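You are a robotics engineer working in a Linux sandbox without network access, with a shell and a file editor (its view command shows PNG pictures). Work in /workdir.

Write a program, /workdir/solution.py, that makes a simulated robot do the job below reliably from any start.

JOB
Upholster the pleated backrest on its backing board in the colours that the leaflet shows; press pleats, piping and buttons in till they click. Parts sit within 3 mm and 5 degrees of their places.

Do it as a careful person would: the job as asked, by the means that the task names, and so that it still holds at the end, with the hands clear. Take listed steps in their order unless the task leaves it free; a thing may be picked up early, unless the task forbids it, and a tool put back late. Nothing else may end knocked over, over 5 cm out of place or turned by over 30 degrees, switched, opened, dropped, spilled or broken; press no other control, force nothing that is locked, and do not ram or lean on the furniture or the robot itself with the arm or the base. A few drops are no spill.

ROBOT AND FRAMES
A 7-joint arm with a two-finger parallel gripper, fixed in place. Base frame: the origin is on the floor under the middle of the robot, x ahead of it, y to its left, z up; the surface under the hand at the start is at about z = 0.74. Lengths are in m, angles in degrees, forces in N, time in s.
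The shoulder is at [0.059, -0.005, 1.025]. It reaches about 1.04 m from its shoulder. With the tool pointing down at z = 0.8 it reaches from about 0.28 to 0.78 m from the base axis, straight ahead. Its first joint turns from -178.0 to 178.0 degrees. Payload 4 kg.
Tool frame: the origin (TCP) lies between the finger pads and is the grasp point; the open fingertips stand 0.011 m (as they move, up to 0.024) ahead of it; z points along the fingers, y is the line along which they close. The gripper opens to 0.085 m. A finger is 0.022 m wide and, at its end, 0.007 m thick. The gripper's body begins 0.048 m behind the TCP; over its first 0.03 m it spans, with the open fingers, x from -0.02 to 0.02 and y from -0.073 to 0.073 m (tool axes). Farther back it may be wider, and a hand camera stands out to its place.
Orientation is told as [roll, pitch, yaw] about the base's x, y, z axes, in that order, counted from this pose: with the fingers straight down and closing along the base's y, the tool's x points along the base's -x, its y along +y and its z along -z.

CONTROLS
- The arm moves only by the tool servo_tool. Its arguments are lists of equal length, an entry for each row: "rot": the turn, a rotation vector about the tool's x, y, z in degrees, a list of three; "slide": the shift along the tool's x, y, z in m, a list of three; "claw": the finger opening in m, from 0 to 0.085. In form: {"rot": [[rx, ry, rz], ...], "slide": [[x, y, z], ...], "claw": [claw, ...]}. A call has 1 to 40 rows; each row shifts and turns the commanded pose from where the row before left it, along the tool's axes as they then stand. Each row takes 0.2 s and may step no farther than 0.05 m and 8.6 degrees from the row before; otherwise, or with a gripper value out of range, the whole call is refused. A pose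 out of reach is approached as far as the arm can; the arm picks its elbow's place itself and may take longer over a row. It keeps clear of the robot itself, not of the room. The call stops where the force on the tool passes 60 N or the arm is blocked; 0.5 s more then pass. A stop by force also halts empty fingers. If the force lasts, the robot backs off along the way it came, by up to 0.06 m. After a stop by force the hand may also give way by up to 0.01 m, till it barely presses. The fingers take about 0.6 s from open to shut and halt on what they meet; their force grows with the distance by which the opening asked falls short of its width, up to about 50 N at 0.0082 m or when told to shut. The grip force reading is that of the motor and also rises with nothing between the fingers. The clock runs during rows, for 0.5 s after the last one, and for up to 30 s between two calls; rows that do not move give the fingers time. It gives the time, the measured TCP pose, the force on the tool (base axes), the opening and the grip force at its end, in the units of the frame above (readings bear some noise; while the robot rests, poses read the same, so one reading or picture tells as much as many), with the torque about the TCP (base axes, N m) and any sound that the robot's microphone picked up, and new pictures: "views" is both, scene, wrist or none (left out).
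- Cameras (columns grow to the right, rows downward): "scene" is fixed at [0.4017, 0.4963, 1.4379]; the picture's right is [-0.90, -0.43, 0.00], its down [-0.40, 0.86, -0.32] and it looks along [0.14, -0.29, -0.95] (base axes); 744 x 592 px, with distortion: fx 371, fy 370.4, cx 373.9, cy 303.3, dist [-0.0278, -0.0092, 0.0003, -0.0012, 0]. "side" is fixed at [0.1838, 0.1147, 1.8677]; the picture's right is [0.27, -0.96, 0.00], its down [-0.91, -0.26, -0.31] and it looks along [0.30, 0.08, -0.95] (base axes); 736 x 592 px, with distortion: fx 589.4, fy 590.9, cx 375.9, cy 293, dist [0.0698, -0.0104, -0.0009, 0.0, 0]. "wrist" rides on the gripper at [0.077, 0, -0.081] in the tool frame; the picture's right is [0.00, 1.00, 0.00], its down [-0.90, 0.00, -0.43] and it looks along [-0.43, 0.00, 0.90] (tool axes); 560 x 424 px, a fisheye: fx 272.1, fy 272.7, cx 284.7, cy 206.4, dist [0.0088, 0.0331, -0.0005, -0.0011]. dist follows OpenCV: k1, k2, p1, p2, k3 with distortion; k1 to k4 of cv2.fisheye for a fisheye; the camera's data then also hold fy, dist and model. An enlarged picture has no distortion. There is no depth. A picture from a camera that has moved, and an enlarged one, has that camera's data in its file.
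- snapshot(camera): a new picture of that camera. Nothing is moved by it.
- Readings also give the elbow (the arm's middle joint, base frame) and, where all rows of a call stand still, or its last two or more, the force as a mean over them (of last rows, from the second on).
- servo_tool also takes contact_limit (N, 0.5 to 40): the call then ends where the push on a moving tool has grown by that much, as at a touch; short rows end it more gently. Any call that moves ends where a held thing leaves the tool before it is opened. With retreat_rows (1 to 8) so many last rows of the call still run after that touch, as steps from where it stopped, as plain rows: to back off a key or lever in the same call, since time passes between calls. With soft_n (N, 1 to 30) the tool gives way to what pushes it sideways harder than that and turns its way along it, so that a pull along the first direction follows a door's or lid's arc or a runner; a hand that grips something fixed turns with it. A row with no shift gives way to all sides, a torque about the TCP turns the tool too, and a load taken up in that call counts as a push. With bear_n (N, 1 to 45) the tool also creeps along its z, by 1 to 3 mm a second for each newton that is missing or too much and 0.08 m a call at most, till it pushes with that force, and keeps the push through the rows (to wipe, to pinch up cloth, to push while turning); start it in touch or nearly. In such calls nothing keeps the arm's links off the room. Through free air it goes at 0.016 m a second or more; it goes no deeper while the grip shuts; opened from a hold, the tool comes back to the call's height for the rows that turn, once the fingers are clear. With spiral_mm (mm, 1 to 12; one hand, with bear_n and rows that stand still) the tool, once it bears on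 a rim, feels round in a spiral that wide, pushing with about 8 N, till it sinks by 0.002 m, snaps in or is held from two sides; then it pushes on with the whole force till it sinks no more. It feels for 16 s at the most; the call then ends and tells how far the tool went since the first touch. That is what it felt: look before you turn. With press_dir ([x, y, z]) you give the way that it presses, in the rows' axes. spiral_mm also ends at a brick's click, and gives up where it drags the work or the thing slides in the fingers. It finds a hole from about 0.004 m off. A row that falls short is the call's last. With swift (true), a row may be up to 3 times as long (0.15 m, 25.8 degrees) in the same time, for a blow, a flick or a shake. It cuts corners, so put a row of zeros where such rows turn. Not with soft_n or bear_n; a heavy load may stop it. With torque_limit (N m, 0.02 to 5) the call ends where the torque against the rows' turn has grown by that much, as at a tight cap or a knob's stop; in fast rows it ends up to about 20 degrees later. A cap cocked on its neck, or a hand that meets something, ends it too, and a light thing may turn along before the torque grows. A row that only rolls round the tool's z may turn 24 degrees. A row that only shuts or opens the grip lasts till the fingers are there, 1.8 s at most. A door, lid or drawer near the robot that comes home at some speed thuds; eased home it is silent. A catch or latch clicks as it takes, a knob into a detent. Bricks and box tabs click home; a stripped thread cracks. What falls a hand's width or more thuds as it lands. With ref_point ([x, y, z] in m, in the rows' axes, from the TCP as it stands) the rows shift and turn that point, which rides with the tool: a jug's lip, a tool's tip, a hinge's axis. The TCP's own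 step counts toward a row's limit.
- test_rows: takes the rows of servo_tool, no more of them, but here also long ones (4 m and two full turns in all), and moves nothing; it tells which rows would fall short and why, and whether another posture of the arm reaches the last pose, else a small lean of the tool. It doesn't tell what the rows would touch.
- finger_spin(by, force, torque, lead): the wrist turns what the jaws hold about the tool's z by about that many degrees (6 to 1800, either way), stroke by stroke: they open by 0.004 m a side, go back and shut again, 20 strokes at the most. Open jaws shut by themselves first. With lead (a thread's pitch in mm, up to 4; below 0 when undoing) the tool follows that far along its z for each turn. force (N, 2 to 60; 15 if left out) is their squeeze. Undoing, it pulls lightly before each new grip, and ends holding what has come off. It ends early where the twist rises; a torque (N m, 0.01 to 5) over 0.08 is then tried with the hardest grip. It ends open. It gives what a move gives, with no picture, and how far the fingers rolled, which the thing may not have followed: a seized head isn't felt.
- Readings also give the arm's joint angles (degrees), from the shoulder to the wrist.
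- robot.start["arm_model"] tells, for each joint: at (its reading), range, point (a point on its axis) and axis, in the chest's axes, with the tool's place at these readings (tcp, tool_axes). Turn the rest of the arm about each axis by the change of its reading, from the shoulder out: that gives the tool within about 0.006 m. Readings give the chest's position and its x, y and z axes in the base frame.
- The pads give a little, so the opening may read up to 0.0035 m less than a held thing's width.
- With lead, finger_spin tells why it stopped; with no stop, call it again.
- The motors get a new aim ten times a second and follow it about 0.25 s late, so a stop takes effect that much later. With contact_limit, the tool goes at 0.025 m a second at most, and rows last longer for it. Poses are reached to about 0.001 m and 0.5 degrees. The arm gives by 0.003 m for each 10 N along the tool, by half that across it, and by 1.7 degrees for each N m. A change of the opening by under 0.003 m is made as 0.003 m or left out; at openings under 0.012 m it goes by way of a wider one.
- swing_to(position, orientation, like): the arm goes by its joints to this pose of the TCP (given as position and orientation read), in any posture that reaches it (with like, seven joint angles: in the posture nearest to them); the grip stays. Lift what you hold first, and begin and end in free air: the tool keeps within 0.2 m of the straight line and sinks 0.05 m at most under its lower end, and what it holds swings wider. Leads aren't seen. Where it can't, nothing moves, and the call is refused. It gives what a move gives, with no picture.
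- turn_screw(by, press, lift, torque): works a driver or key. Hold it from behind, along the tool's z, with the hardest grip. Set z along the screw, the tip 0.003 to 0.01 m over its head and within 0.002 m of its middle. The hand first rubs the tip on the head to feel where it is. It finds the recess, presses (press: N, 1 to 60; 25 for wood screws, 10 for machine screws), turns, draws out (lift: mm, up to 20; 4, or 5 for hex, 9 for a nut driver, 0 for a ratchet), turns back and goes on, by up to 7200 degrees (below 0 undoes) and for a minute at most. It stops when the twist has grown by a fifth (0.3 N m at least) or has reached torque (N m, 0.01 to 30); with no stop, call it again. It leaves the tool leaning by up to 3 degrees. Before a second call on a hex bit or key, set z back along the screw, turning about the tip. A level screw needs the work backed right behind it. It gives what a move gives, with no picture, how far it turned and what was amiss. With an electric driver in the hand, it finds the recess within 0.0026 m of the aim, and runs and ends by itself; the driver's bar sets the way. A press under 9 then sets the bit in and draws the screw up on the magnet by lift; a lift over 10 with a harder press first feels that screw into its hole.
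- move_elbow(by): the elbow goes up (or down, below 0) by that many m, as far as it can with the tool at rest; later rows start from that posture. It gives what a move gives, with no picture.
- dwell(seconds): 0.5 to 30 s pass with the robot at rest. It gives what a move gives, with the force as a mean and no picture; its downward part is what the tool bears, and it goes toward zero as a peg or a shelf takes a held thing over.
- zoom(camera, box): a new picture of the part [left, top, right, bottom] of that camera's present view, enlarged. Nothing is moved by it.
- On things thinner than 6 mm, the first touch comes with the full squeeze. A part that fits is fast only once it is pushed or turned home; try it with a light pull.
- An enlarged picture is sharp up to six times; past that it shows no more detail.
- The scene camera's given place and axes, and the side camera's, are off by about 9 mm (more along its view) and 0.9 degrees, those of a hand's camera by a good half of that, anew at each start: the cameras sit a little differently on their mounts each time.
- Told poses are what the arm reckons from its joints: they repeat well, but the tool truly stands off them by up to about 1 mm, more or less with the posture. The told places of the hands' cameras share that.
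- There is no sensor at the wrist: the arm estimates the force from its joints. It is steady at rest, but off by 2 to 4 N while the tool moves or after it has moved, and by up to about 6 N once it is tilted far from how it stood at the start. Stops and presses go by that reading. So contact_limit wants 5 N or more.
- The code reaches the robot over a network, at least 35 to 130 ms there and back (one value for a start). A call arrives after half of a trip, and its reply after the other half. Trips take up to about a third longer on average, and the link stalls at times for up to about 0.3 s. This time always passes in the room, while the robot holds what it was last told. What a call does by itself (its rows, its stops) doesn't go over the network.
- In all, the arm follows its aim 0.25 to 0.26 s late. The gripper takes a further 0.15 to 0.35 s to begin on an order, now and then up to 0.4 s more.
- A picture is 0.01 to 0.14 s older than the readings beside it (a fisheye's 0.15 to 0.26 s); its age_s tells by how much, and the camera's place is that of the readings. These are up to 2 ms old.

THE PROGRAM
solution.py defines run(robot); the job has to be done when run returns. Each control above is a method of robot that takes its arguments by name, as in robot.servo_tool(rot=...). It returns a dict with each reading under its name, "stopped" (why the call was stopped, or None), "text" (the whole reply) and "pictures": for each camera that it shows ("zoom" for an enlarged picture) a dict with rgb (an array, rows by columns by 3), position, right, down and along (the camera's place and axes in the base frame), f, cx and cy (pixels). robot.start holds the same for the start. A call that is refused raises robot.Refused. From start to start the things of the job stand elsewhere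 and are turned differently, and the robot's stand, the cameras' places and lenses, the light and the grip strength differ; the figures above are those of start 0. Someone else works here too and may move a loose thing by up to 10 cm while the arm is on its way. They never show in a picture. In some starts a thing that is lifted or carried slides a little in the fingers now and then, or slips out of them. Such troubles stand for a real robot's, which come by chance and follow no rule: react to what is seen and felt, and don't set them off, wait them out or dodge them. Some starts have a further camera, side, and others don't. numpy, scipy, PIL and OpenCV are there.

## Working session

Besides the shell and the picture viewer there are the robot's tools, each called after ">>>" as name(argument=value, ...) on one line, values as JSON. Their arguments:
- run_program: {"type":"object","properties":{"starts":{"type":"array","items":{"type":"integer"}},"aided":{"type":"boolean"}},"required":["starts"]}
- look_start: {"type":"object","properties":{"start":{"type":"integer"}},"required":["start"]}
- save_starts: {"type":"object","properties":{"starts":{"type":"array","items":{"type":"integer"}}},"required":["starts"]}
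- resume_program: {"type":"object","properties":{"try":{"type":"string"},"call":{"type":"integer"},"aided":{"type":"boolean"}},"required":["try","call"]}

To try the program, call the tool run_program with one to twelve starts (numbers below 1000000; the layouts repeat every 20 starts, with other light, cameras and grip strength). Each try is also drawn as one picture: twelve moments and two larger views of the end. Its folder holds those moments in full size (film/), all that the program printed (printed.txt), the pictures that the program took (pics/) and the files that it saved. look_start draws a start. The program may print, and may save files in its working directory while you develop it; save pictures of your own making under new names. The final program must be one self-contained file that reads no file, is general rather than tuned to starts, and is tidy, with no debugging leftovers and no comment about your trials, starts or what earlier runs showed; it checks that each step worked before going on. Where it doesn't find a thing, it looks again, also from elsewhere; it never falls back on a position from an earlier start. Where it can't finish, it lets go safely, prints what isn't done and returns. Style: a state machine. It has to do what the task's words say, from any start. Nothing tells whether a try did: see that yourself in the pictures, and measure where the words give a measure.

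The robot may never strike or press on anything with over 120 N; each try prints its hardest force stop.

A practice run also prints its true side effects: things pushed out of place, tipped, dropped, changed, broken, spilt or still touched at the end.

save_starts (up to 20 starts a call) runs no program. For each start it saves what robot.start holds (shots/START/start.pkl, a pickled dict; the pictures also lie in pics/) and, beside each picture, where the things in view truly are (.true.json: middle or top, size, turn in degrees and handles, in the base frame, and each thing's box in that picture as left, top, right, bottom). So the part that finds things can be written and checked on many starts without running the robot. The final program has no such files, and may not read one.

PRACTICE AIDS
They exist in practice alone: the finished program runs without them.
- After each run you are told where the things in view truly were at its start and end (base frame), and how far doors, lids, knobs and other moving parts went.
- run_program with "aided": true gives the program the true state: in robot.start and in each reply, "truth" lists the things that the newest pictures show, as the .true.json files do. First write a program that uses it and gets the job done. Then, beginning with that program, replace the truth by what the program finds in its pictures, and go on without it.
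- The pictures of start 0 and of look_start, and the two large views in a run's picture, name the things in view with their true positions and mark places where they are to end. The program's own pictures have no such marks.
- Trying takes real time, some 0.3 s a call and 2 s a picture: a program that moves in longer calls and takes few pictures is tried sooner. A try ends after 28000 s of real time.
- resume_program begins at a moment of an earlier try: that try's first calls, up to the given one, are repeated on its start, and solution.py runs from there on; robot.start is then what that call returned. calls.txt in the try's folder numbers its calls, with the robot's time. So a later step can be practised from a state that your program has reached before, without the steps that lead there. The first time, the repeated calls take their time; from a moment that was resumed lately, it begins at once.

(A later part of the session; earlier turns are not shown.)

```bash
cd /workdir && cat src/f_find.py src/g_relief.py src/h_pilot.py
```

```text
# ---------------------------------------------------------------------------------------------
# Finding things in pictures taken from above
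# ---------------------------------------------------------------------------------------------

KIT = [("holder", "wood", 1), ("rack", "wood", 1), ("bolster", "white", 2), ("pleat", "white", 2), ("pleat", "teal", 2),
       ("pleat", "blue", 1), ("strip", "red", 4), ("button", "blue", 6)]
SEEN_AS = {"holder": (0.124, 0.068, 0.048), "rack": (0.324, 0.068, 0.006), "bolster": (0.3, 0.05, 0.028),
           "pleat": (0.14, 0.046, 0.026), "strip": (0.134, 0.013, 0.015), "button": (0.018, 0.016, 0.013)}
BENCH_X, BENCH_Y = (-0.32, 0.36), (-0.75, 0.7)
PLEAT_TOP, HOLDER_TOP, BOLSTER_TOP = 0.788, 0.790, 0.792


def slant(view, point):
    return angle_between(view.camera[:3, 3] - point, Z)


def views_of(views, point, most=3):
    """The views that show this point best."""
    showing = [view for view in views if view.sample(view.layers["sight"], point[None, None])[0, 0] > 0.5
               and slant(view, point) < 50]
    return sorted(showing, key=lambda view: slant(view, point))[:most]


def on_level(view, point, z):
    """Where the line of sight through point meets the height z."""
    eye = view.camera[:3, 3]
    return eye + (point - eye) * (z - eye[2]) / (point[2] - eye[2])


def patches(view, board, kind, colour, hidden):
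    """Places where this view shows a patch of the kind's size and colour: (score, level frame), best first."""
    length, width, height = SEEN_AS[kind]
    cell = 0.002 if width < 0.02 else 0.004
    under = apply(inverse(board), view.camera[:3, 3])
    xs = np.arange(max(BENCH_X[0], under[0] - 0.32), min(BENCH_X[1], under[0] + 0.32), cell)
    ys = np.arange(max(BENCH_Y[0], under[1] - 0.32), min(BENCH_Y[1], under[1] + 0.32), cell)
    points = plane(board, xs, ys, TABLE_Z + height - BOARD_Z)
    sight = view.sample(view.layers["sight"] * (1 - hidden), points)
    fill = view.sample(view.layers[colour], points) * sight
    half = int((length / 2 + 0.02) / cell)
    around = grid(*[np.arange(-half, half + 1) * cell] * 2)
    step = 90 if kind == "button" else 4 if width / length < 0.25 else 7.5
    scores = []
    for yaw in np.arange(0, 180, step):
        beyond = (np.abs(around @ turn(Z, yaw)[:2, :2]) - [length / 2, width / 2])
        core, near = np.float32(beyond.max(-1) < -0.001), beyond.max(-1) < 0.014
        ends, sides = np.float32(near & (beyond[..., 0] > 0.006)), np.float32(near & (beyond[..., 1] > 0.006))
        kernel = core / core.sum() - 0.6 * sides / sides.sum() - 0.3 * ends / ends.sum()
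        scores.append(cv2.filter2D(fill, -1, kernel) + 0.3 * cv2.filter2D(1 - sight, -1, core / core.sum()))
    score, yaws = np.max(scores, 0), np.argmax(scores, 0) * step
    peaks = np.argwhere((score > 0.45) & (score == ndimage.maximum_filter(score, int(max(0.9 * width, 0.014) / cell))))
    found = [(score[i, j], shift(points[i, j]) @ pose(axes=board[:3, :3]) @ turn(Z, yaws[i, j])) for i, j in peaks]
    return sorted(found, key=lambda patch: -patch[0])[:12]


def shank_headings(views, head):
    """The two likeliest headings of a white shank that lies from this head."""
    angles = np.radians(np.arange(0, 360, 4))
    along = np.column_stack([np.cos(angles), np.sin(angles), 0 * angles])
    spokes = head + along[:, None] * np.arange(0.013, 0.048, 0.002)[:, None]
    aside = 0.006 * np.cross(Z, along)[:, None]
    ridge = sum(np.maximum(0, view.sample(view.layers["white"], spokes) - np.minimum(
        *[view.sample(view.layers["white"], spokes + side * aside) for side in (-1, 1)])).mean(1)
        + np.maximum(0, view.sample(view.layers["white"], spokes) - np.maximum(
            *[view.sample(view.layers["white"], spokes + side * aside) for side in (-1, 1)])).mean(1) for view in views)
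    peaks = np.flatnonzero(ridge == ndimage.maximum_filter1d(ridge, 9, mode="wrap"))
    return np.degrees(angles[sorted(peaks, key=lambda k: -ridge[k])[:2]])


def attitudes(kind, views, centre):
    """The ways in which a thing of this kind may rest, as turns from its upright."""
    if kind == "button":
        return [turn(Z, yaw) @ turn(Y, -81) for yaw in shank_headings(views, centre)]
    return [turn(X, roll) for roll in {"strip": (0, 84, -84), "pleat": (0, 90, -90)}.get(kind, (0,))]


def levels_on(thing):
    return {round(cloud[:, 2].max(), 3) for cloud in thing.clouds()[:2 if thing.colour == "wood" else 1]}


def guesses(view, views, kind, colour, patch, bench):
    """The things that a patch may be, resting on the table or on what is known to lie there."""
    height = SEEN_AS[kind][2]
    levels = {TABLE_Z} | {level for thing in bench.things() if thing.kind != "leaflet" for level in levels_on(thing)
                          if thing.spans(on_level(view, patch[:3, 3], level + height), 0.004)}
    for level in [TABLE_Z] if colour == "wood" else levels:
        centre = on_level(view, patch[:3, 3], level + height)
        if level == TABLE_Z and any(stand.kind == "rack" and stand.spans(centre, -0.003) for stand in bench.stands):
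            continue
        for attitude in attitudes(kind, views, centre):
            thing = Thing(kind, colour, shift(centre) @ (np.eye(4) if kind == "button" else pose(axes=patch[:3, :3])) @ attitude)
            thing = thing.resting_on(level)
            seen = thing.clouds()[0].mean(0)
            yield thing.at(shift(on_level(view, centre, seen[2]) - seen) @ thing.frame)
        if kind == "button" and level > PLEAT_TOP:
            yield Thing(kind, colour, shift(on_level(view, centre, level + 0.005)))


def level_axes(thing):
    return frame_from(thing.centre, thing.frame[:3, 0] + 1e-3 * thing.frame[:3, 2], Z)[:3, :3]


def slide_fit(views, thing, reach=0.008):
    """The thing fitted to the views at much the same height and lean."""
    lying = thing.kind == "button" and thing.frame[2, 2] < 0.9
    return fit(views, thing, (10, 10, 0.3, 0.5, 0.5, 10 if lying else 5), level_axes(thing), reach)


def evidence(views, thing):
    """How many outline points speak for the thing, less those against it; and the share in its best view."""
    marks = [support(view, thing) for view in views]
    return sum((mark - 0.35).sum() for mark in marks), max((mark.sum() / max(len(mark), 30) for mark in marks), default=0)


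def best_fit(views, guesses):
    """The guess that fits best, allowed to lean or to lie higher where the views clearly say so."""
    thing = max((slide_fit(views, guess) for guess in guesses),
                key=lambda thing: evidence(views, thing)[0] - 500 * thing.centre[2])
    if len(views) > 1 and thing.colour != "wood":
        spread = (6, 6, 5, 15, 15, 15) if thing.kind == "button" else (10, 10, 5, 12, 4, 5)
        leaning = fit(views, thing, spread, level_axes(thing), 0.006)
        if evidence(views, leaning)[0] > 1.1 * evidence(views, thing)[0] + 3:
            return leaning
    return thing


def own_share(view, thing, others):
    """How much of the thing's main piece shows its colour in this view and is not one of the others."""
    area = view.cover(thing.clouds()[:1], 0) * view.layers["sight"]
    free = 1 - view.cover([other.clouds()[0] for other in others], 0)
    return (area * free * view.layers[thing.colour]).sum() / (area.sum() + 20)


def find_things(views, bench, kind, colour):
    """The things of this kind and colour that the views show besides the known ones, clearest first."""
    same = [thing for thing in bench.things() if thing.colour == colour or thing.kind == "leaflet"]
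    candidates = []
    for view in views:
        hidden = view.cover([thing.clouds()[0] for thing in same], 1)
        candidates += [(score - slant(view, patch[:3, 3]) / 100, view, patch)
                       for score, patch in patches(view, bench.frame, kind, colour, hidden)]
    found = []
    for _, view, patch in sorted(candidates, key=lambda candidate: -candidate[0]):
        taken = view.cover([thing.clouds()[0] for thing in same + [thing for share, thing in found if share > 0.7]], 1)
        showing = views_of(views, patch[:3, 3])
        if not showing or slant(view, patch[:3, 3]) > 45 or view.sample(taken, patch[None, None, :3, 3])[0, 0] > 0.5:
            continue
        thing = best_fit(showing, guesses(view, showing, kind, colour, patch, bench))
        share = evidence(showing, thing)[1]
        if share > 0.42:
            found.append((share, thing))
    things = []
    for share, thing in sorted(found, key=lambda pair: -pair[0]):
        shares = [own_share(view, thing, things + same) for view in views_of(views, thing.centre)]
        if max(shares, default=0) > 0.55:
            thing.share = share
            things.append(thing)
    return things


# ---------------------------------------------------------------------------------------------
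# Room for the hand: the height of everything on the bench, on a raster in the board's frame
# ---------------------------------------------------------------------------------------------

CELL, COARSE = 0.001, 5
ORIGIN = np.array([BENCH_X[0], BENCH_Y[0]])
RASTER = (round((BENCH_X[1] - BENCH_X[0]) / CELL), round((BENCH_Y[1] - BENCH_Y[0]) / CELL))
BODY_MARGIN, UNSEEN_HEIGHT = 0.009, 0.08
HAND_BODY = np.concatenate([skin(grid(*box), 0.018) for box in (
    ((0.062, 0.1), (-0.018, 0.018), (-0.118, -0.078)), ((-0.055, -0.02), (-0.017, 0.017), (-0.135, -0.09)),
    ((0.04, 0.092), (-0.045, 0.045), (-0.17, -0.15)), ((-0.036, 0.036), (-0.05, 0.05), (-0.13, -0.08)))]
    + [lathe(None, *[(0.047, z) for z in np.arange(-0.37, -0.12, 0.03)]).points[::3]])


@functools.lru_cache(100)
def finger_points(millimetres):
    """Points on the fingers and the palm, in the tool's frame, at this opening."""
    return np.concatenate([skin(piece, 0.006 if number < 4 else 0.011) for number, piece in enumerate(finger_pieces(millimetres / 1000))])


def top_of(cloud):
    """The raster window that a convex cloud covers, and its heights there."""
    cells = (cloud[:, :2] - ORIGIN) / CELL
    low = np.clip(np.floor(cells.min(0)), 0, np.array(RASTER) - 1).astype(int)
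    high = np.clip(np.ceil(cells.max(0)) + 1, low + 1, RASTER).astype(int)
    flat = np.float32(grid(*map(np.arange, low, high)) * CELL + ORIGIN)
    inside = np.zeros(flat.shape[:2], np.uint8)
    cv2.fillConvexPoly(inside, cv2.convexHull((cells - low)[:, ::-1].round().astype(np.int32)), 1)
    heights = np.full(inside.shape, cloud[:, 2].max(), np.float32)
    for a, b, c, d in np.unique(ConvexHull(cloud).equations.round(5), axis=0):
        if c > 0.2:
            heights = np.minimum(heights, -(a * flat[..., 0] + b * flat[..., 1] + d) / c)
    return np.s_[low[0]:high[0], low[1]:high[1]], np.float32((heights + BOARD_Z) * inside)


@functools.lru_cache(256)
def tops_of(thing, board):
    return [top_of(apply(inverse(board.frame), cloud)) for cloud in thing.clouds()]


class Relief:
    """The heights of the ground and of these things."""

    def __init__(self, board, ground, things):
        self.board, self.from_base, self.grown = board, inverse(board.frame), {0: ground.copy()}
        for thing in things:
            for window, heights in tops_of(thing, board):
                np.maximum(self.grown[0][window], heights, out=self.grown[0][window])

    def only(self, thing):
        return Relief(self.board, np.zeros(RASTER, np.float32), [thing])

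    def under(self, points, margin=0.0):
        """The greatest height within the margin around each point."""
        radius = round(margin / CELL)
        if radius not in self.grown:
            self.grown[radius] = cv2.dilate(self.grown[0], disc(radius))
        cells = ((apply(self.from_base, points)[..., :2] - ORIGIN) / CELL + 0.5).astype(int)
        return self.grown[radius][np.clip(cells[..., 0], 0, RASTER[0] - 1), np.clip(cells[..., 1], 0, RASTER[1] - 1)]

    def overlap(self, frames, points, margin):
        """How far each frame has to rise for these points, which ride on it, to be clear."""
        frames = np.asarray(frames)
        placed = points @ np.swapaxes(frames[..., :3, :3], -1, -2) + frames[..., None, :3, 3]
        return (self.under(placed, margin) - placed[..., 2]).max(-1)

    def rise(self, tools, opening, margin):
        """How far each tool pose has to rise for the hand to be clear."""
        return np.maximum(self.overlap(tools, finger_points(round(1000 * opening)), margin),
                          self.overlap(tools, HAND_BODY, BODY_MARGIN) + 0.003)


def coarse_plane(board, z):
    return plane(board, *[ORIGIN[k] + CELL * (np.arange(0, RASTER[k], COARSE) + COARSE // 2) for k in (0, 1)], z - BOARD_Z)


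def table_top(views, board):
    """Which cells of the coarse raster lie on the table."""
    points = coarse_plane(board, TABLE_Z)
    green = np.max([view.sample(view.layers["green"] * view.layers["sight"], points) for view in views], 0) > 0.6
    cells = np.argwhere(ndimage.binary_opening(green, iterations=2))
    return cv2.fillConvexPoly(np.zeros(green.shape, np.uint8), cv2.convexHull(np.int32(cells[:, ::-1])), 1) > 0


def least_height(views, feet, heights):
    """The height to which columns may be cut down and still fill their outline in the views."""
    def area(view, cap):
        pixels = view.project(np.r_[feet, feet + np.minimum(heights, cap)[:, None] * Z])
        return cv2.contourArea(cv2.convexHull(np.float32(pixels)))

    showing = [view for view in views if view.shows(feet).all()]
    caps = [cap for cap in np.unique(heights) if all(area(view, cap) >= 0.98 * area(view, 1) for view in showing)]
    return caps[0] + 0.01 if len(showing) > 1 else heights.max()


def ground_of(views, board, table, things):
    """The heights of the table and of whatever stands on it besides these things, carved from the views."""
    free = [np.maximum(view.layers["green"], view.cover([c for thing in things for c in thing.clouds()], 3)) for view in views]
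    solid, heights = ndimage.binary_erosion(table, iterations=2), np.zeros(table.shape)
    for level in np.arange(0.005, 0.16, 0.01):
        points = coarse_plane(board, TABLE_Z + level)
        sights = [view.sample(view.layers["sight"], points) > 0.9 for view in views]
        for view, layer, sight in zip(views, free, sights):
            solid &= ~(sight & (view.sample(layer, points) > 0.8))
        solid &= np.any(sights, 0) | (level < UNSEEN_HEIGHT) | (heights > UNSEEN_HEIGHT)
        solid = ndimage.binary_opening(solid, np.ones((2, 2)))
        heights[solid] = level + 0.01
    labels, count = ndimage.label(heights)
    for blob in (labels == label + 1 for label in range(count)):
        heights[blob] = np.minimum(heights[blob], least_height(views, coarse_plane(board, TABLE_Z)[blob], heights[blob]))
    return np.kron(np.float32(TABLE_Z + heights), np.ones((COARSE, COARSE), np.float32))


class Bench:
    """What is known of the bench: fixed things, loose parts, parts in their places, and the ground."""

    def __init__(self, frame):
        self.frame, self.board = frame, Thing("board", "wood", frame)
        self.fixed = [self.board, Thing("leaflet", None, frame @ shift(0.153, 0, TABLE_Z - BOARD_Z))]
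        self.stands, self.loose, self.placed = [], [], []
        self.table, self.ground = None, np.full(RASTER, TABLE_Z + UNSEEN_HEIGHT, np.float32)
        self.reliefs = {}

    def things(self):
        return self.fixed + self.stands + self.loose + self.placed

    def take_stock(self, views):
        """Finds the stands and the loose parts in these views, and carves the ground from what is left."""
        self.stands, self.loose, self.reliefs = [], [], {}
        self.ground = np.full(RASTER, TABLE_Z, np.float32)
        for kind, colour, count in KIT:
            count -= sum((part.kind, part.colour) == (kind, colour) for part in self.placed)
            if count:
                (self.stands if colour == "wood" else self.loose).extend(find_things(views, self, kind, colour)[:count])
        self.ground, self.reliefs = ground_of(views, self.frame, self.table, self.things()), {}

    def relief(self, without=None):
        things = tuple(thing for thing in self.things() if thing is not without)
        if things not in self.reliefs:
            self.reliefs = dict(list(self.reliefs.items())[-3:])
            self.reliefs[things] = Relief(self.board, self.ground, things)
        return self.reliefs[things]


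# ---------------------------------------------------------------------------------------------
# Going places and looking
# ---------------------------------------------------------------------------------------------

CLEARANCE = 0.012


def routes(arm, relief, board, goal, load):
    """Paths that take the hand, and the points that it carries, up, across and down to goal; shortest first."""
    ends = apply(inverse(board), [arm.tool[:3, 3], goal[:3, 3]])
    found = []
    for lane, long_way in itertools.product((None, 0.02, -0.06), (0, 1)):
        corners = [] if lane is None else apply(board, [[lane, y, z] for _, y, z in ends + 0.2 * (ends[::-1] - ends)])
        across = np.array([arm.tool] + sweep(arm.tool, goal, corners, long_way))
        dense = np.array([tool for a, b in zip(across, across[1:]) for tool in (a, blend(a, b, 0.5))] + [goal])
        needed = relief.rise(dense, max(arm.gap, arm.claw), 0.009)
        if load is not None:
            needed = np.maximum(needed, relief.overlap(dense, load, 0.009))
        level = np.maximum(across[:, 2, 3], ndimage.maximum_filter1d(dense[:, 2, 3] + needed + CLEARANCE, 5)[::2])
        level = np.minimum(np.maximum.accumulate(level), np.maximum.accumulate(level[::-1])[::-1])
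        level = np.max(level - 0.015 * np.abs(np.subtract(*np.indices((len(level),) * 2))), 1)
        stops = [raised(tool, z - tool[2, 3]) for tool, z in zip(across, level)]
        stops = [arm.tool, stops[0], *stops, stops[-1], goal]
        path = [tool for a, b in zip(stops, stops[1:]) for tool in line(a, b, 0.048)]
        found.append((len(path) + 100 * (level.max() - across[:, 2, 3].max()), path))
    return [path for _, path in sorted(found, key=lambda route: route[0])]


class Pilot:
    """Moves the hand about over the bench and takes its pictures."""

    def __init__(self, robot):
        self.robot, self.arm = robot, Arm(robot)
        self.lens, self.mount = View(robot.start["pictures"]["wrist"]), np.eye(4)
        self.tint = self.table = None

    def route(self, bench, goal, load=None):
        """The easiest path to goal that the arm can follow, or None."""
        arm, options = self.arm, []
        for path in routes(arm, bench.relief(), bench.frame, goal, load):
            postures = arm.model.track(path, arm.joints)
            if postures:
                strains = [arm.model.strain(joints) for joints in postures]
                options.append((0.03 * len(path) + strains[-1] + 0.3 * max(strains), len(options), path))
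                if max(strains) < 1:
                    break
        return min(options)[2] if options else None

    def travel(self, bench, goal, load=None, claw=None):
        """Takes the hand to goal over the bench, by the joints if rows will not do."""
        arm = self.arm
        path = self.route(bench, goal, load)
        if path is not None and not arm.run(path, claw, rest=2):
            raise Trouble("the hand was stopped on its way: " + arm.stopped)
        if arm.miss(goal) > 0.01:
            note("SWING", path is None, arm.miss(goal))  # DEV
            self.unwind(bench, goal, load)
            path = self.route(bench, goal, load)
            if path is None or not arm.run(path, claw, rest=2) or arm.miss(goal) > 0.01:
                raise Trouble("the arm found no way to a pose")

    def unwind(self, bench, goal, load):
        """Gives the arm a fresh posture, high over the near side of the board."""
        arm = self.arm
        high = shift(apply(bench.frame, [-0.05, 0, 0.3]))
        here = high @ pose(axes=frame_from(np.zeros(3), arm.tool[:3, 0], -Z)[:3, :3])
        path = self.route(bench, here, load)
        arm.run(path or line(arm.tool, raised(arm.tool, max(0.02, high[2, 3] - arm.tool[2, 3]))))
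        for side in (goal[:3, 0], bench.frame[:3, 0]):
            there = high @ frame_from(np.zeros(3), side, -Z)
            joints = arm.model.posture(there)
            if joints is not None and arm.swing(there, joints):
                return

    def vantage(self, bench, target, distance, sides, aside=np.zeros(3)):
        """An easy pose from which the camera sees target as steeply as may be, from a point this far aside."""
        arm, options = self.arm, []
        outward = unit((target - arm.model.shoulder) * [1, 1, 0])
        for (rank, side), back in itertools.product(enumerate(sides), np.arange(-0.12, 0.25, 0.03)):
            eye = target + aside + distance * Z - back * outward
            axes = frame_from(np.zeros(3), side, target - eye) @ turn(Y, 12.5)
            options.append((abs(back - 0.001) + 0.04 * rank, shift(eye) @ axes @ shift(-CAMERA_ON_TOOL[:3, 3])))
        for _, tool in sorted(options, key=lambda option: option[0]):
            if bench.relief().rise(tool, OPEN, 0.009) < -0.015:
                joints = arm.model.posture(tool)
                if joints is not None and arm.model.strain(joints) < 0.9 and arm.model.in_reach(tool, 0.01):
                    return tool
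        raise Trouble("there is no pose to look from")

    def develop(self, view):
        """Sets a view's camera right and sorts its colours, once the camera and the table are known."""
        if self.tint is not None:
            view.remount(self.mount)
            view.classify(self.tint, self.table)
        return view

    def wide_view(self):
        return self.develop(View(self.robot.snapshot(camera="wrist")["pictures"]["wrist"], self.arm.tool, self.arm.gap))

    def close_view(self, points, least=45):
        """An enlarged picture of these points, at least so many pixels to each side."""
        self.lens.camera = self.arm.tool @ self.mount @ CAMERA_ON_TOOL
        size, pixels = np.array(self.lens.rgb.shape[1::-1]), self.lens.project(points)
        pixels = np.clip(pixels[np.abs(pixels).max(1) < 5000], 0, size)
        if not len(pixels):
            return self.wide_view()
        half = np.clip(np.ptp(pixels, axis=0).max() / 2 + 12, least, 190)
        middle = np.clip((pixels.min(0) + pixels.max(0)) / 2, half, size - half)
        reply = self.robot.zoom(camera="wrist", box=[int(k) for k in np.r_[middle - half, middle + half]])
        return self.develop(View(reply["pictures"]["zoom"], self.arm.tool, self.arm.gap))
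```

```bash
cd /workdir && cat src/i_plan.py; cat t15.py; cat dev.py; cat x_survey.py
```

```text
# ---------------------------------------------------------------------------------------------
# Planning how to take a part and where the hand has to bring it
# ---------------------------------------------------------------------------------------------

PLEAT_PITCH = 0.062
SLACKS = [(0.007, 0.005, 0.0), (0.004, 0.003, 0.3), (0.0025, 0.002, 1.0), (0.0015, 0.001, 2.5)]
RELEASE_SLACK = {"pleat": 0.0035, "bolster": 0.002, "strip": 0.004, "button": 0.007}
MOST_DROP = {"pleat": 0.008, "bolster": 0.014, "strip": 0.016, "button": 0.012}
STRIP_LEAN, SHANK_OUT = 33, 0.018


def places(board, colours):
    """Every part in its place, in the leaflet's order; colours are the pleats', along the board's y."""
    def part(kind, colour, x, y, z, yaw=0):
        return Thing(kind, colour, board @ shift(x, y, z) @ turn(Z, yaw))

    return ([part("pleat", colours[k + 2], 0, k * PLEAT_PITCH, 0.018) for k in (0, 1, -1, 2, -2)]
            + [part("strip", "red", 0, k * PLEAT_PITCH, 0.0165) for k in (1.5, 0.5, -0.5, -1.5)]
            + [part("bolster", "white", x, 0, 0.02, 90) for x in (0.098, -0.098)]
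            + [part("button", "blue", x, y, 0.0443) for x, y, _ in BOARD_HOLES[::-1]])


class Grasp:
    """A tool pose that pinches a thing.  give: how far it may rise; final: whether it serves for placing;
    skew: by how much the fingers close askew to the thing, as seen from above."""

    def __init__(self, tool, width, give, cost, final=False, skew=0):
        self.tool, self.width, self.give, self.final, self.skew = tool, width, give, final, skew
        self.cost, self.opening = cost + (skew / 18) ** 2, None


def pinch(thing, contacts, toward, pitch, roll, depth):
    """The tool pose, and the width, for pinching two contact points given in the thing's frame.  The camera
    is on the side of toward, the fingers point that way by pitch, and their tips pass the contacts by depth."""
    first, second = apply(thing.frame, contacts)
    forward = np.array([first[1] - second[1], second[0] - first[0], 0])
    axes = frame_from(np.zeros(3), forward * np.sign(forward @ toward), -Z) @ turn(X, roll) @ turn(Y, pitch)
    width, deeper = np.abs((second - first) @ axes[:3, 1:3])
    return shift((first + second) / 2) @ axes @ shift(0, 0, deeper / 2 + depth - tip_reach(width)), width


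def long_pinches(thing):
    """Grasps across a pleat, bolster or strip, however it lies."""
    upright, sideways = thing.frame[2, 2] > 0.75, abs(thing.frame[2, 2]) < 0.75
    height, by_end = thing.pieces[0].high[2], sideways and thing.kind == "strip"
    if sideways:
        contacts, depth, give = np.array([-height * Z, height * Z]), 0.004, 0.0035
    else:
        depth, give = {"pleat": (0.01, 0.009), "bolster": (0.0025, 0.0015), "strip": (0.003, 0.002)}[thing.kind]
        level = height - (0.004 if thing.kind == "strip" else 0.011) if upright else 0
        contacts = np.array([-thing.half[1] * Y, thing.half[1] * Y]) + level * Z
    offsets = {"pleat": (0.02, 0.04, 0.055), "bolster": (0.031, 0.062, 0.093), "strip": (0.025, 0.045, 0.056, 0.063)}[thing.kind]
    for side, pitch, roll in itertools.product((-1, 1), (0, 15, -15, 30, -30, 45, -45, 55, -55), range(-24, 25, 8)):
        tool, width = pinch(thing, contacts, side * thing.frame[:3, 0], pitch, roll, depth)
        tool = tool @ shift(0.008 * np.clip(pitch / 30, -1, 1), 0, 0)
        askew = abs(90 - angle_between(tool[:3, 2], thing.frame[:3, :3] @ (contacts[1] - contacts[0])))
        for offset in (0, *offsets, *np.negative(offsets)) * int(askew < 25):
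            final = askew < 12 and abs(offset) > 0.05 if by_end else askew < 5 and upright and abs(offset) < 0.7 * thing.half[0]
            cost = (pitch / 30) ** 2 + (askew / 16) ** 2 + 10 * abs(offset) * (not by_end or not final)
            there = shift(offset * thing.frame[:3, 0]) @ tool
            yield Grasp(there, width, give, cost, final and abs(pitch) < 50)
            for skew in (-30, -15, 15, 30) * (by_end and abs(pitch) > 20 and abs(offset) < 0.05):
                yield Grasp(turn_about(apply(thing.frame, offset * X), Z, skew) @ there, width, give, cost, skew=skew)


def button_pinches(thing):
    """Grasps of a button: across its head, across its shank, or over its head from top to underside."""
    shank = -thing.frame[:3, 2]
    if shank[2] < -0.8:
        for yaw, pitch in itertools.product(range(0, 360, 15), (0, 20, 40, -20)):
            spun = thing.at(thing.frame @ turn(Z, yaw))
            tool, width = pinch(spun, [-0.011 * Y, 0.011 * Y], spun.frame[:3, 0], pitch, 0, 0.003)
            yield Grasp(tool, width, 0.002 + 0.0001 * abs(pitch), (pitch / 30) ** 2, True)
        return
    level = thing.at(frame_from(thing.centre, Z, -shank))
    for side, pitch, roll, skew in itertools.product(
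            (1, -1), (41, 52, 30, 20, 10, 0, -10, -20, -30, -45), (0, -12, 12, -24, 24), (0, -15, 15, -30, 30)):
        final = side > 0 and pitch > 25 and not skew
        cost, about = ((pitch - 41 * final) / 30) ** 2 + (roll / 18) ** 2, turn_about(thing.centre, shank, roll)
        tool = about @ pinch(level, [-0.011 * Y, 0.011 * Y], side * shank, side * pitch, 0, 0.0075)[0]
        yield Grasp(turn_about(thing.centre, Z, skew) @ tool @ shift(0.004 * final, 0, 0), 0.022, 0.007, cost, final, skew)
        for down in (0.02, 0.036) * (abs(roll) < 20):
            tool = about @ pinch(level, [[0, -0.003, -down], [0, 0.003, -down]], side * shank, pitch, 0, 0.004)[0]
            yield Grasp(turn_about(thing.centre + down * shank, Z, skew) @ tool @ shift(0.008 * np.clip(pitch / 30, -1, 1), 0, 0),
                        0.006, 0.004, cost + 0.5 + 20 * down, skew=skew)
        tool = pinch(level, [[0.005, 0, -0.004], [0.005, 0, 0.0073]], side * level.frame[:3, 1], 0, roll / 2, 0.001)[0]
        yield Grasp(turn_about(thing.centre, Z, skew) @ turn_about(thing.centre, shank, pitch) @ tool, 0.012, 0.0015, cost + 2, skew=skew)


def with_room(relief, own, grasp):
    """The grasp with the opening, and at the height, that leave the fingers most room; or None."""
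    width, best = grasp.width, None
    least = relief.rise(grasp.tool, width, 0.001) + 0.001
    while grasp.skew and least < grasp.give and own.rise(raised(grasp.tool, max(least, 0)), width + 0.003, 0) > 0:
        width += 0.003
        if width > OPEN - 0.014:
            return None
    for slack, margin, penalty in SLACKS[::-1] * int(least < grasp.give):
        rise = max(0, least, relief.rise(grasp.tool, width + 2 * slack, margin) + 0.001)
        cost = grasp.cost + penalty + 0.6 * rise / grasp.give
        if rise >= grasp.give:
            break
        if best is None or cost < best.cost:
            best = copy.copy(grasp)
            best.tool, best.opening, best.cost = raised(grasp.tool, rise), width + 2 * slack, cost
    return best


def grasps(relief, arm, thing, final):
    """Yields the grasps for which there is room around the thing, the safest first."""
    own = relief.only(thing)
    queue = [(grasp.cost, number, grasp) for number, grasp in
             enumerate((button_pinches if thing.kind == "button" else long_pinches)(thing))
             if (grasp.final or not final) and arm.model.in_reach(grasp.tool, 0.004)]
    heapq.heapify(queue)
    while queue:
        _, number, grasp = heapq.heappop(queue)
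        if grasp.opening is not None:
            yield grasp
        elif grasp := with_room(relief, own, grasp):
            heapq.heappush(queue, (grasp.cost, number, grasp))


def entry_frames(place, held):
    """The part's frames at which the hand may let it go into its place, each with a cost.
    held is the part's frame in the tool's."""
    if place.kind == "button":
        return [(raised(place.frame, SHANK_OUT) @ turn(Z, yaw), 0) for yaw in range(0, 360, 20)]
    ways = [place.frame, place.frame @ turn(Z, 180)]
    if abs(held[1, 2]) < 0.7:
        return [(way, 0) for way in ways]
    end = np.sign(inverse(held)[0, 3])
    return [(way @ shift(end * out, -0.00035 * side, 0.0077) @ turn(X, -side * STRIP_LEAN) @ shift(0, 0, 0.0165), 20 * out)
            for way in ways for side in (-1, 1) for out in (0.03, 0.038, 0.046)]


def easiest(arm, options, worst=1.5):
    """Of (cost, tool, ...) options, the one that is best once the arm's strain is counted, or None."""
    best = None
    for option in sorted(options, key=lambda option: option[0]):
        if best is not None and option[0] >= best[0] - 0.3:
            break
        joints = arm.model.posture(option[1])
        if joints is not None and arm.model.strain(joints) < worst:
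            cost = option[0] + arm.model.strain(joints)
            best = (cost, *option[1:]) if best is None or cost < best[0] else best
    return best


def entry(relief, arm, place, held, width):
    """(cost, tool pose, part's frame) for letting the held thing go into its place, or None."""
    options = []
    for frame, cost in entry_frames(place, held):
        tool = frame @ inverse(held)
        leaning = angle_between(frame[:3, 2], Z) > 10
        rise = max(0, relief.rise(tool, width + 2 * RELEASE_SLACK[place.kind], 0.001))
        if tool[2, 2] < -0.25 and rise <= (0 if leaning else MOST_DROP[place.kind]) and arm.model.in_reach(raised(tool, 0.05), 0.004):
            outward = unit((tool[:3, 3] - arm.model.shoulder) * [1, 1, 0])
            options.append((cost + 60 * rise + 0.5 * max(0, -outward @ tool[:3, 2]), raised(tool, rise), raised(frame, rise)))
    return easiest(arm, options)


def plan_placing(relief, arm, thing, place):
    """(cost, grasp) for taking the thing straight to its place, or None."""
    best = None
    for grasp in itertools.islice(grasps(relief, arm, thing, True), 40):
        if best is not None and grasp.cost + 0.5 > best[0]:
            break
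        into = entry(relief, arm, place, inverse(grasp.tool) @ thing.frame, grasp.width)
        onto = into and easiest(arm, [(grasp.cost + into[0], grasp.tool)])
        if onto and (best is None or onto[0] < best[0]):
            best = onto[0], grasp
    return best


def plan_taking(relief, arm, thing):
    """(cost, grasp) of the safest grasp of any sort, or None."""
    best = easiest(arm, [(grasp.cost, grasp.tool, grasp) for grasp in itertools.islice(grasps(relief, arm, thing, False), 25)])
    return best and best[::2]


def free_spots(bench, arm, thing):
    """Points of the table with room around them and in easy reach, the best first."""
    points = coarse_plane(bench.frame, TABLE_Z)
    free = bench.table & (bench.relief(without=thing).under(points) < TABLE_Z + 0.002)
    room = ndimage.distance_transform_edt(free) * COARSE * CELL
    away = np.linalg.norm((points - arm.model.shoulder)[..., :2], axis=-1)
    cost = (0.6 * np.linalg.norm(points - thing.centre, axis=-1) + 0.6 * np.linalg.norm(points - bench.frame[:3, 3], axis=-1)
            + 3 * np.abs(away - 0.5) - 12 * np.minimum(room, 0.07))
    cost[room < 0.03] = np.inf
    spots = []
    while np.isfinite(cost).any() and len(spots) < 10:
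        spots.append(points[np.unravel_index(cost.argmin(), cost.shape)])
        cost[np.linalg.norm(points - spots[-1], axis=-1) < 0.04] = np.inf
    return spots


def lies_free(bench, thing, moved, margin):
    """Whether the thing, moved so, is on the table and clear of everything else."""
    points = apply(moved.frame, thing.points)
    cells = ((apply(inverse(bench.frame), points)[:, :2] - ORIGIN) / (CELL * COARSE)).astype(int)
    on_table = bench.table[tuple(np.clip(cells, 0, np.array(bench.table.shape) - 1).T)]
    return on_table.mean() > 0.9 and np.mean(bench.relief(without=thing).under(points, margin) > moved.heights()[0] + 0.008) < 0.02


def toppled(thing):
    return thing.kind in ("pleat", "bolster") and thing.frame[2, 2] < 0.75


def righted(thing):
    """The turn with which a part is put down: as it lay, or rolled so that it falls toward its base."""
    if thing.kind == "button" and thing.frame[2, 2] > 0.8:
        return turn(thing.frame[:3, 1], 50) @ pose(axes=thing.frame[:3, :3])
    roll = np.sign(thing.frame[2, 1]) * 58 * toppled(thing)
    return pose(axes=thing.frame[:3, :3]) @ turn(X, -roll)


def plan_parking(bench, arm, thing, place, grasp):
    """(tool pose, thing) for putting the grasped thing down on a free spot from which it can be taken well."""
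    relief, held, found = bench.relief(without=thing), inverse(grasp.tool) @ thing.frame, []
    for rank, spot in enumerate(free_spots(bench, arm, thing)):
        options = []
        for yaw in range(-180, 180, 30):
            parked = thing.at(turn(Z, yaw) @ righted(thing))
            parked = parked.at(shift(spot - apply(parked.frame, thing.points).mean(0)) @ parked.frame).resting_on(TABLE_Z)
            tool = parked.frame @ inverse(held)
            rise = max(0, relief.rise(tool, grasp.opening, 0.005) + 0.001)
            if rise < 0.008 and lies_free(bench, thing, parked, 0.016) and (ease := easiest(arm, [(0, tool)], 1)):
                options.append((ease[0] + abs(yaw) / 300 + 150 * rise + 0.1 * rank, raised(tool, rise), parked))
        for cost, tool, parked in sorted(options, key=lambda option: option[0])[:5]:
            plan = (0,) if toppled(thing) else plan_placing(relief, arm, parked, place)
            found.append((cost + (plan[0] if plan else 10), tool, parked))
            if plan and plan[0] < 1.5:
                break
        if found and min(option[0] for option in found) < 2 + 0.3 * rank:
            break
    return min(found, key=lambda option: option[0])[1:] if found else None


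def stroke(bench, arm, thing, contact, direction, distance):
    """(cost, first pose, last pose) for pushing the thing so far at the contact point with shut fingers, or None."""
    (bottom, top), options = thing.heights(), []
    outward = unit((contact - arm.model.shoulder) * [1, 1, 0])
    for yaw, lean in itertools.product(range(0, 360, 90), (0, 15, 30, 45, 58)):
        tool = turn(np.cross(outward, Z), lean) @ turn(Z, yaw) @ frame_from(np.zeros(3), direction, -Z)
        tool = shift(contact - tip_reach(0) * tool[:3, 2]) @ tool
        tool = raised(tool, bottom + 0.0015 - apply(tool, finger_points(0))[:, 2].min())
        fingers = apply(tool, finger_points(0))
        ahead = ((fingers[fingers[:, 2] < top] - contact) @ direction).max()
        path = np.array([shift(direction * (way - ahead)) @ tool for way in np.linspace(-0.004, distance, 12)])
        rise = max(0, bench.relief(without=thing).rise(path, 0, 0.002).max() + 0.001)
        if rise < 0.5 * (top - bottom) and arm.model.in_reach(path[0], 0.004) and arm.model.in_reach(path[-1], 0.004):
            options.append(((lean / 40) ** 2 + 150 * rise, raised(path[0], rise), raised(path[-1], rise)))
    return easiest(arm, options)


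def shoves(thing):
    """Ways to push a thing along or across: (contact point, direction, offset from its middle)."""
    along = unit(thing.frame[:3, 2 if thing.kind == "button" else 0] * [1, 1, 0])
    cloud = np.concatenate(thing.clouds()) - thing.centre
    for direction in along, -along:
        yield thing.centre + direction * (cloud @ direction).min(), direction, 0
        across = np.cross(Z, direction)
        for offset in (0,) if thing.kind == "button" else (0, -0.75 * thing.half[0], 0.75 * thing.half[0]):
            yield thing.centre + offset * direction + across * (cloud @ across).min(), across, offset


def shoved(thing, direction, offset, distance):
    """The thing after a push across it: straight on at its middle, else swung about a point beyond that."""
    if not offset:
        return thing.at(shift(distance * direction) @ thing.frame)
    beyond = -np.sign(offset) * 0.4 * thing.half[0]
    pivot = thing.centre + beyond * np.cross(direction, Z)
    return thing.at(turn_about(pivot, Z, np.degrees(np.arctan(distance / (offset - beyond)))) @ thing.frame)


def plan_pushing(bench, arm, thing):
    """(cost, first pose, last pose, thing after it) of a push that frees the thing or brings it nearer, or None."""
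    def distance_of(part):
        return np.linalg.norm((apply(part.frame, part.points) - arm.model.shoulder)[:, :2], axis=1).min()

    options = []
    for contact, direction, offset in shoves(thing):
        for distance in (0.025, 0.05, 0.075, 0.11):
            steps = [shoved(thing, direction, offset, way) for way in np.linspace(0.012, distance + 0.005, 6)]
            push = all(lies_free(bench, thing, step, 0) for step in steps) and stroke(bench, arm, thing, contact, direction, distance)
            if not push:
                break
            plan = plan_taking(bench.relief(without=thing), arm, steps[-1])
            gain = distance_of(thing) - distance_of(steps[-1])
            if plan or gain > 0.015:
                options.append((push[0] + (plan[0] if plan else 14 - 20 * gain) + 5 * distance, *push[1:], steps[-1]))
            if plan and plan[0] < 1:
                break
    return min(options, key=lambda option: option[0], default=None)


import dev,pickle,sys,time
globals().update(dev.env('i'))
np.set_printoptions(precision=0,suppress=True,linewidth=170)
for a in sys.argv[1:]:
    a=a if '_' in a else 'syn_start'+a
    i=int(a.split('start')[-1])%20; bench=dev.load_bench(globals(),a); arm=dev.arm_of(globals(),i); t0=time.time(); out=''
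    uv=lambda t:','.join(str(int(x)) for x in apply(inverse(bench.frame),t.centre)[:2]*1000)
    for place in places(bench.frame,['white','teal','blue','teal','white']):
        C=[t for t in bench.loose if (t.kind,t.colour)==(place.kind,place.colour)]
        if not C: continue
        P=[(p[0],p[1],t) for t in C for p in [plan_placing(bench.relief(t),arm,t,place)] if p]
        if P: c,g,t=min(P,key=lambda p:p[0]); out+=f' {place.kind[0]}{c:.1f}' if c>2.5 else '.'
        else:
            P=[(p[0],p[1],t) for t in C for p in [plan_taking(bench.relief(t),arm,t)] if p]
            if P:
                c,g,t=min(P,key=lambda p:p[0]); k=plan_parking(bench,arm,t,place,g)
                out+=f' <{uv(t) if c>4 else place.kind[0]} w{g.width*1000:.0f}s{g.skew} c{c:.1f}{"" if k else " NOPARK"}>'
            if not P or c>5:
                t=C[0] if not P else t; k=plan_pushing(bench,arm,t); out+=f' {{{uv(t)} PUSH {k and (round(float(k[0]),1),uv(k[3]))}}}'
        bench.loose.remove(t); bench.placed.append(place)
    print(i,f'{time.time()-t0:.0f}s',out)
import glob, pickle, json, numpy as np
def load(upto='z'):
    code=''.join(open(f).read() for f in sorted(glob.glob('/workdir/src/*.py')) if f.split('/')[-1][0]<=upto)
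    return code
def env(upto='z'):
    g={'trace':lambda *a,**k:None,'note':lambda *a,**k:None,'keep':lambda *a,**k:None}
    open('/tmp/_all.py','w').write(load(upto)); exec(compile(load(upto),'/tmp/_all.py','exec'),g); return g
def survey(i): return pickle.load(open(glob.glob(f'/workdir/runs/01[45]_start{i}/k001_survey.pkl')[0],'rb'))
def truth(i):
    T={}
    for c in ('scene','side','wrist'):
        for t in json.load(open(f'/workdir/shots/{i}/pics/000_{c}.true.json'))['things']: T[(t['name'],tuple(t['centre']))]=t
    return list(T.values())
def views(g,i,tags=("cal","survey","board")):
    m,b=pickle.load(open('/workdir/v/cal.pkl','rb'))[i]
    S=survey(i)['shots']; V=[g['View'](p,t,0.085) for tag,p,t in S if tag in tags]
    table=g['table_chroma']([g['View'](p) for tag,p,t in S if tag=='survey'])
    for v in V: v.remount(m); v.classify(table)
    return V,b
def draw(g,v,things,scale=1,box=None,hand=False):
    import cv2
    im=np.ascontiguousarray(np.clip(v.rgb[...,::-1],0,255).astype(np.uint8))
    if hand: im[v.layers['sight']<.5]=im[v.layers['sight']<.5]//2+np.uint8([60,0,60])
    im=cv2.resize(im,None,fx=scale,fy=scale,interpolation=cv2.INTER_CUBIC)
    for t in things:
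        for c,p,o in g['outlines'](v,t,90):
            for x in v.project(p): cv2.circle(im,tuple(int(round(((k+.5)*scale-.5)*4)) for k in x),3,(0,255,255),-1,cv2.LINE_AA,2)
    if box is not None: im=im[int(box[1]*scale):int(box[3]*scale),int(box[0]*scale):int(box[2]*scale)]
    return im
def revive(g,d):
    v=g['View'].__new__(g['View']); v.__dict__.update(d); v.rgb=np.float32(v.rgb); return v
def shots(g,run):
    d=pickle.load(open(glob.glob(f'/workdir/runs/{run}/k*_survey.pkl')[0],'rb'))
    return [(t,revive(g,v)) for t,v in d['shots']],d
def stock(g,i=None,run=None):
    """calibrated views + bench from an old survey (i) or a run"""
    if run:
        S,d=shots(g,run)
        for t,v in S: v.told=g['pose']((v.tool@g['CAMERA_ON_TOOL'])[:3,3],v.told[:3,:3])
        m,b=g['calibrate']([v for t,v in S if t!='leaflet'],d['board'])
    else:
        m,b=pickle.load(open('/workdir/v/cal.pkl','rb'))[i]; S=[('survey' if t=='board' else t,g['View'](p,T,.085)) for t,p,T in survey(i)['shots']]
    V=[v for t,v in S if t=='survey']; tint=g['table_chroma'](V); bench=g['Bench'](b)
    for t,v in S: v.remount(m); v.classify(tint)
    bench.table=g['table_top'](V,b); pts=g['coarse_plane'](b,.74)[bench.table]
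    for t,v in S: v.classify(tint,pts)
    return S,V,bench
def relief_pic(g,bench,marks=()):
    import cv2
    h=bench.relief().grown[0]; im=cv2.applyColorMap(np.uint8(np.clip((h-.74)/.08,0,1)**.6*255),cv2.COLORMAP_TURBO)
    if bench.table is not None: im[np.kron(~bench.table,np.ones((5,5),bool))&(h<.741)]=90
    for pts,c in marks:
        q=((g['apply'](g['inverse'](bench.frame),pts)[:,:2]-g['ORIGIN'])*1000).astype(int)
        for a,b in q: cv2.circle(im,(int(b),int(a)),1,c,-1)
    return np.ascontiguousarray(im[::-1,::-1])
def load_bench(g,a):
    d=pickle.load(open(f'/workdir/v/bench_{a}.pkl','rb')); b=g['Bench'](d['frame']); b.table=d['table']; b.ground=np.kron(d['ground'],np.ones((5,5),np.float32))
    for k,c,f,s in d['things']:
        t=g['Thing'](k,c,f); t.share=s; (b.stands if c=='wood' else b.loose).append(t)
    return b
def arm_of(g,i):
    class R: start=pickle.load(open(f'/workdir/shots/{i%20}/start.pkl','rb'))
    return g['Arm'](R)
SURVEY = [(0.15, 0.24), (0.15, 0.43), (-0.08, 0.43), (-0.08, 0.22), (-0.08, 0.0), (-0.08, -0.24), (-0.08, -0.48), (0.15, -0.48), (0.15, -0.26)]
def run(robot):
    P=Pilot(robot); arm=P.arm; pics=robot.start['pictures']
    board=spot_board([View(p) for p in pics.values()]); bench=Bench(board); shots=[]
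    B=board[:3,:3]; c=board[:3,3]; s=1 if arm.tool[:3,0]@B[:,1]>0 else -1
    def cal(side,dist):
        P.travel(bench,P.vantage(bench,c,dist,[B@side],0.22*dist*B@side)); shots.append(('cal',P.close_view(apply(board,BOARD_HOLES*1.2))))
    def leaf():
        t=apply(board,[0.178,-0.1,0.031]); P.travel(bench,P.vantage(bench,t,0.24,[arm.tool[:3,0],B[:,0]],-0.11*B[:,0])); shots.append(('leaflet',P.close_view(t+0.06*np.array([B[:,1],-B[:,1]]))))
    cal(s*Y,0.265)
    for u,v in SURVEY[::s]:
        if v==0: cal(X,0.235)
        P.travel(bench,P.vantage(bench,apply(board,[u,v,0]),0.33,[B[:,0],B@unit([1,1,0]),B@unit([1,-1,0])])); shots.append(('survey',P.wide_view()))
    cal(-s*Y,0.265); leaf()
    keep('survey',dict(shots=[(t,dict(v.__dict__,rgb=v.rgb.astype(np.uint8))) for t,v in shots],board=board,start=robot.start))
```

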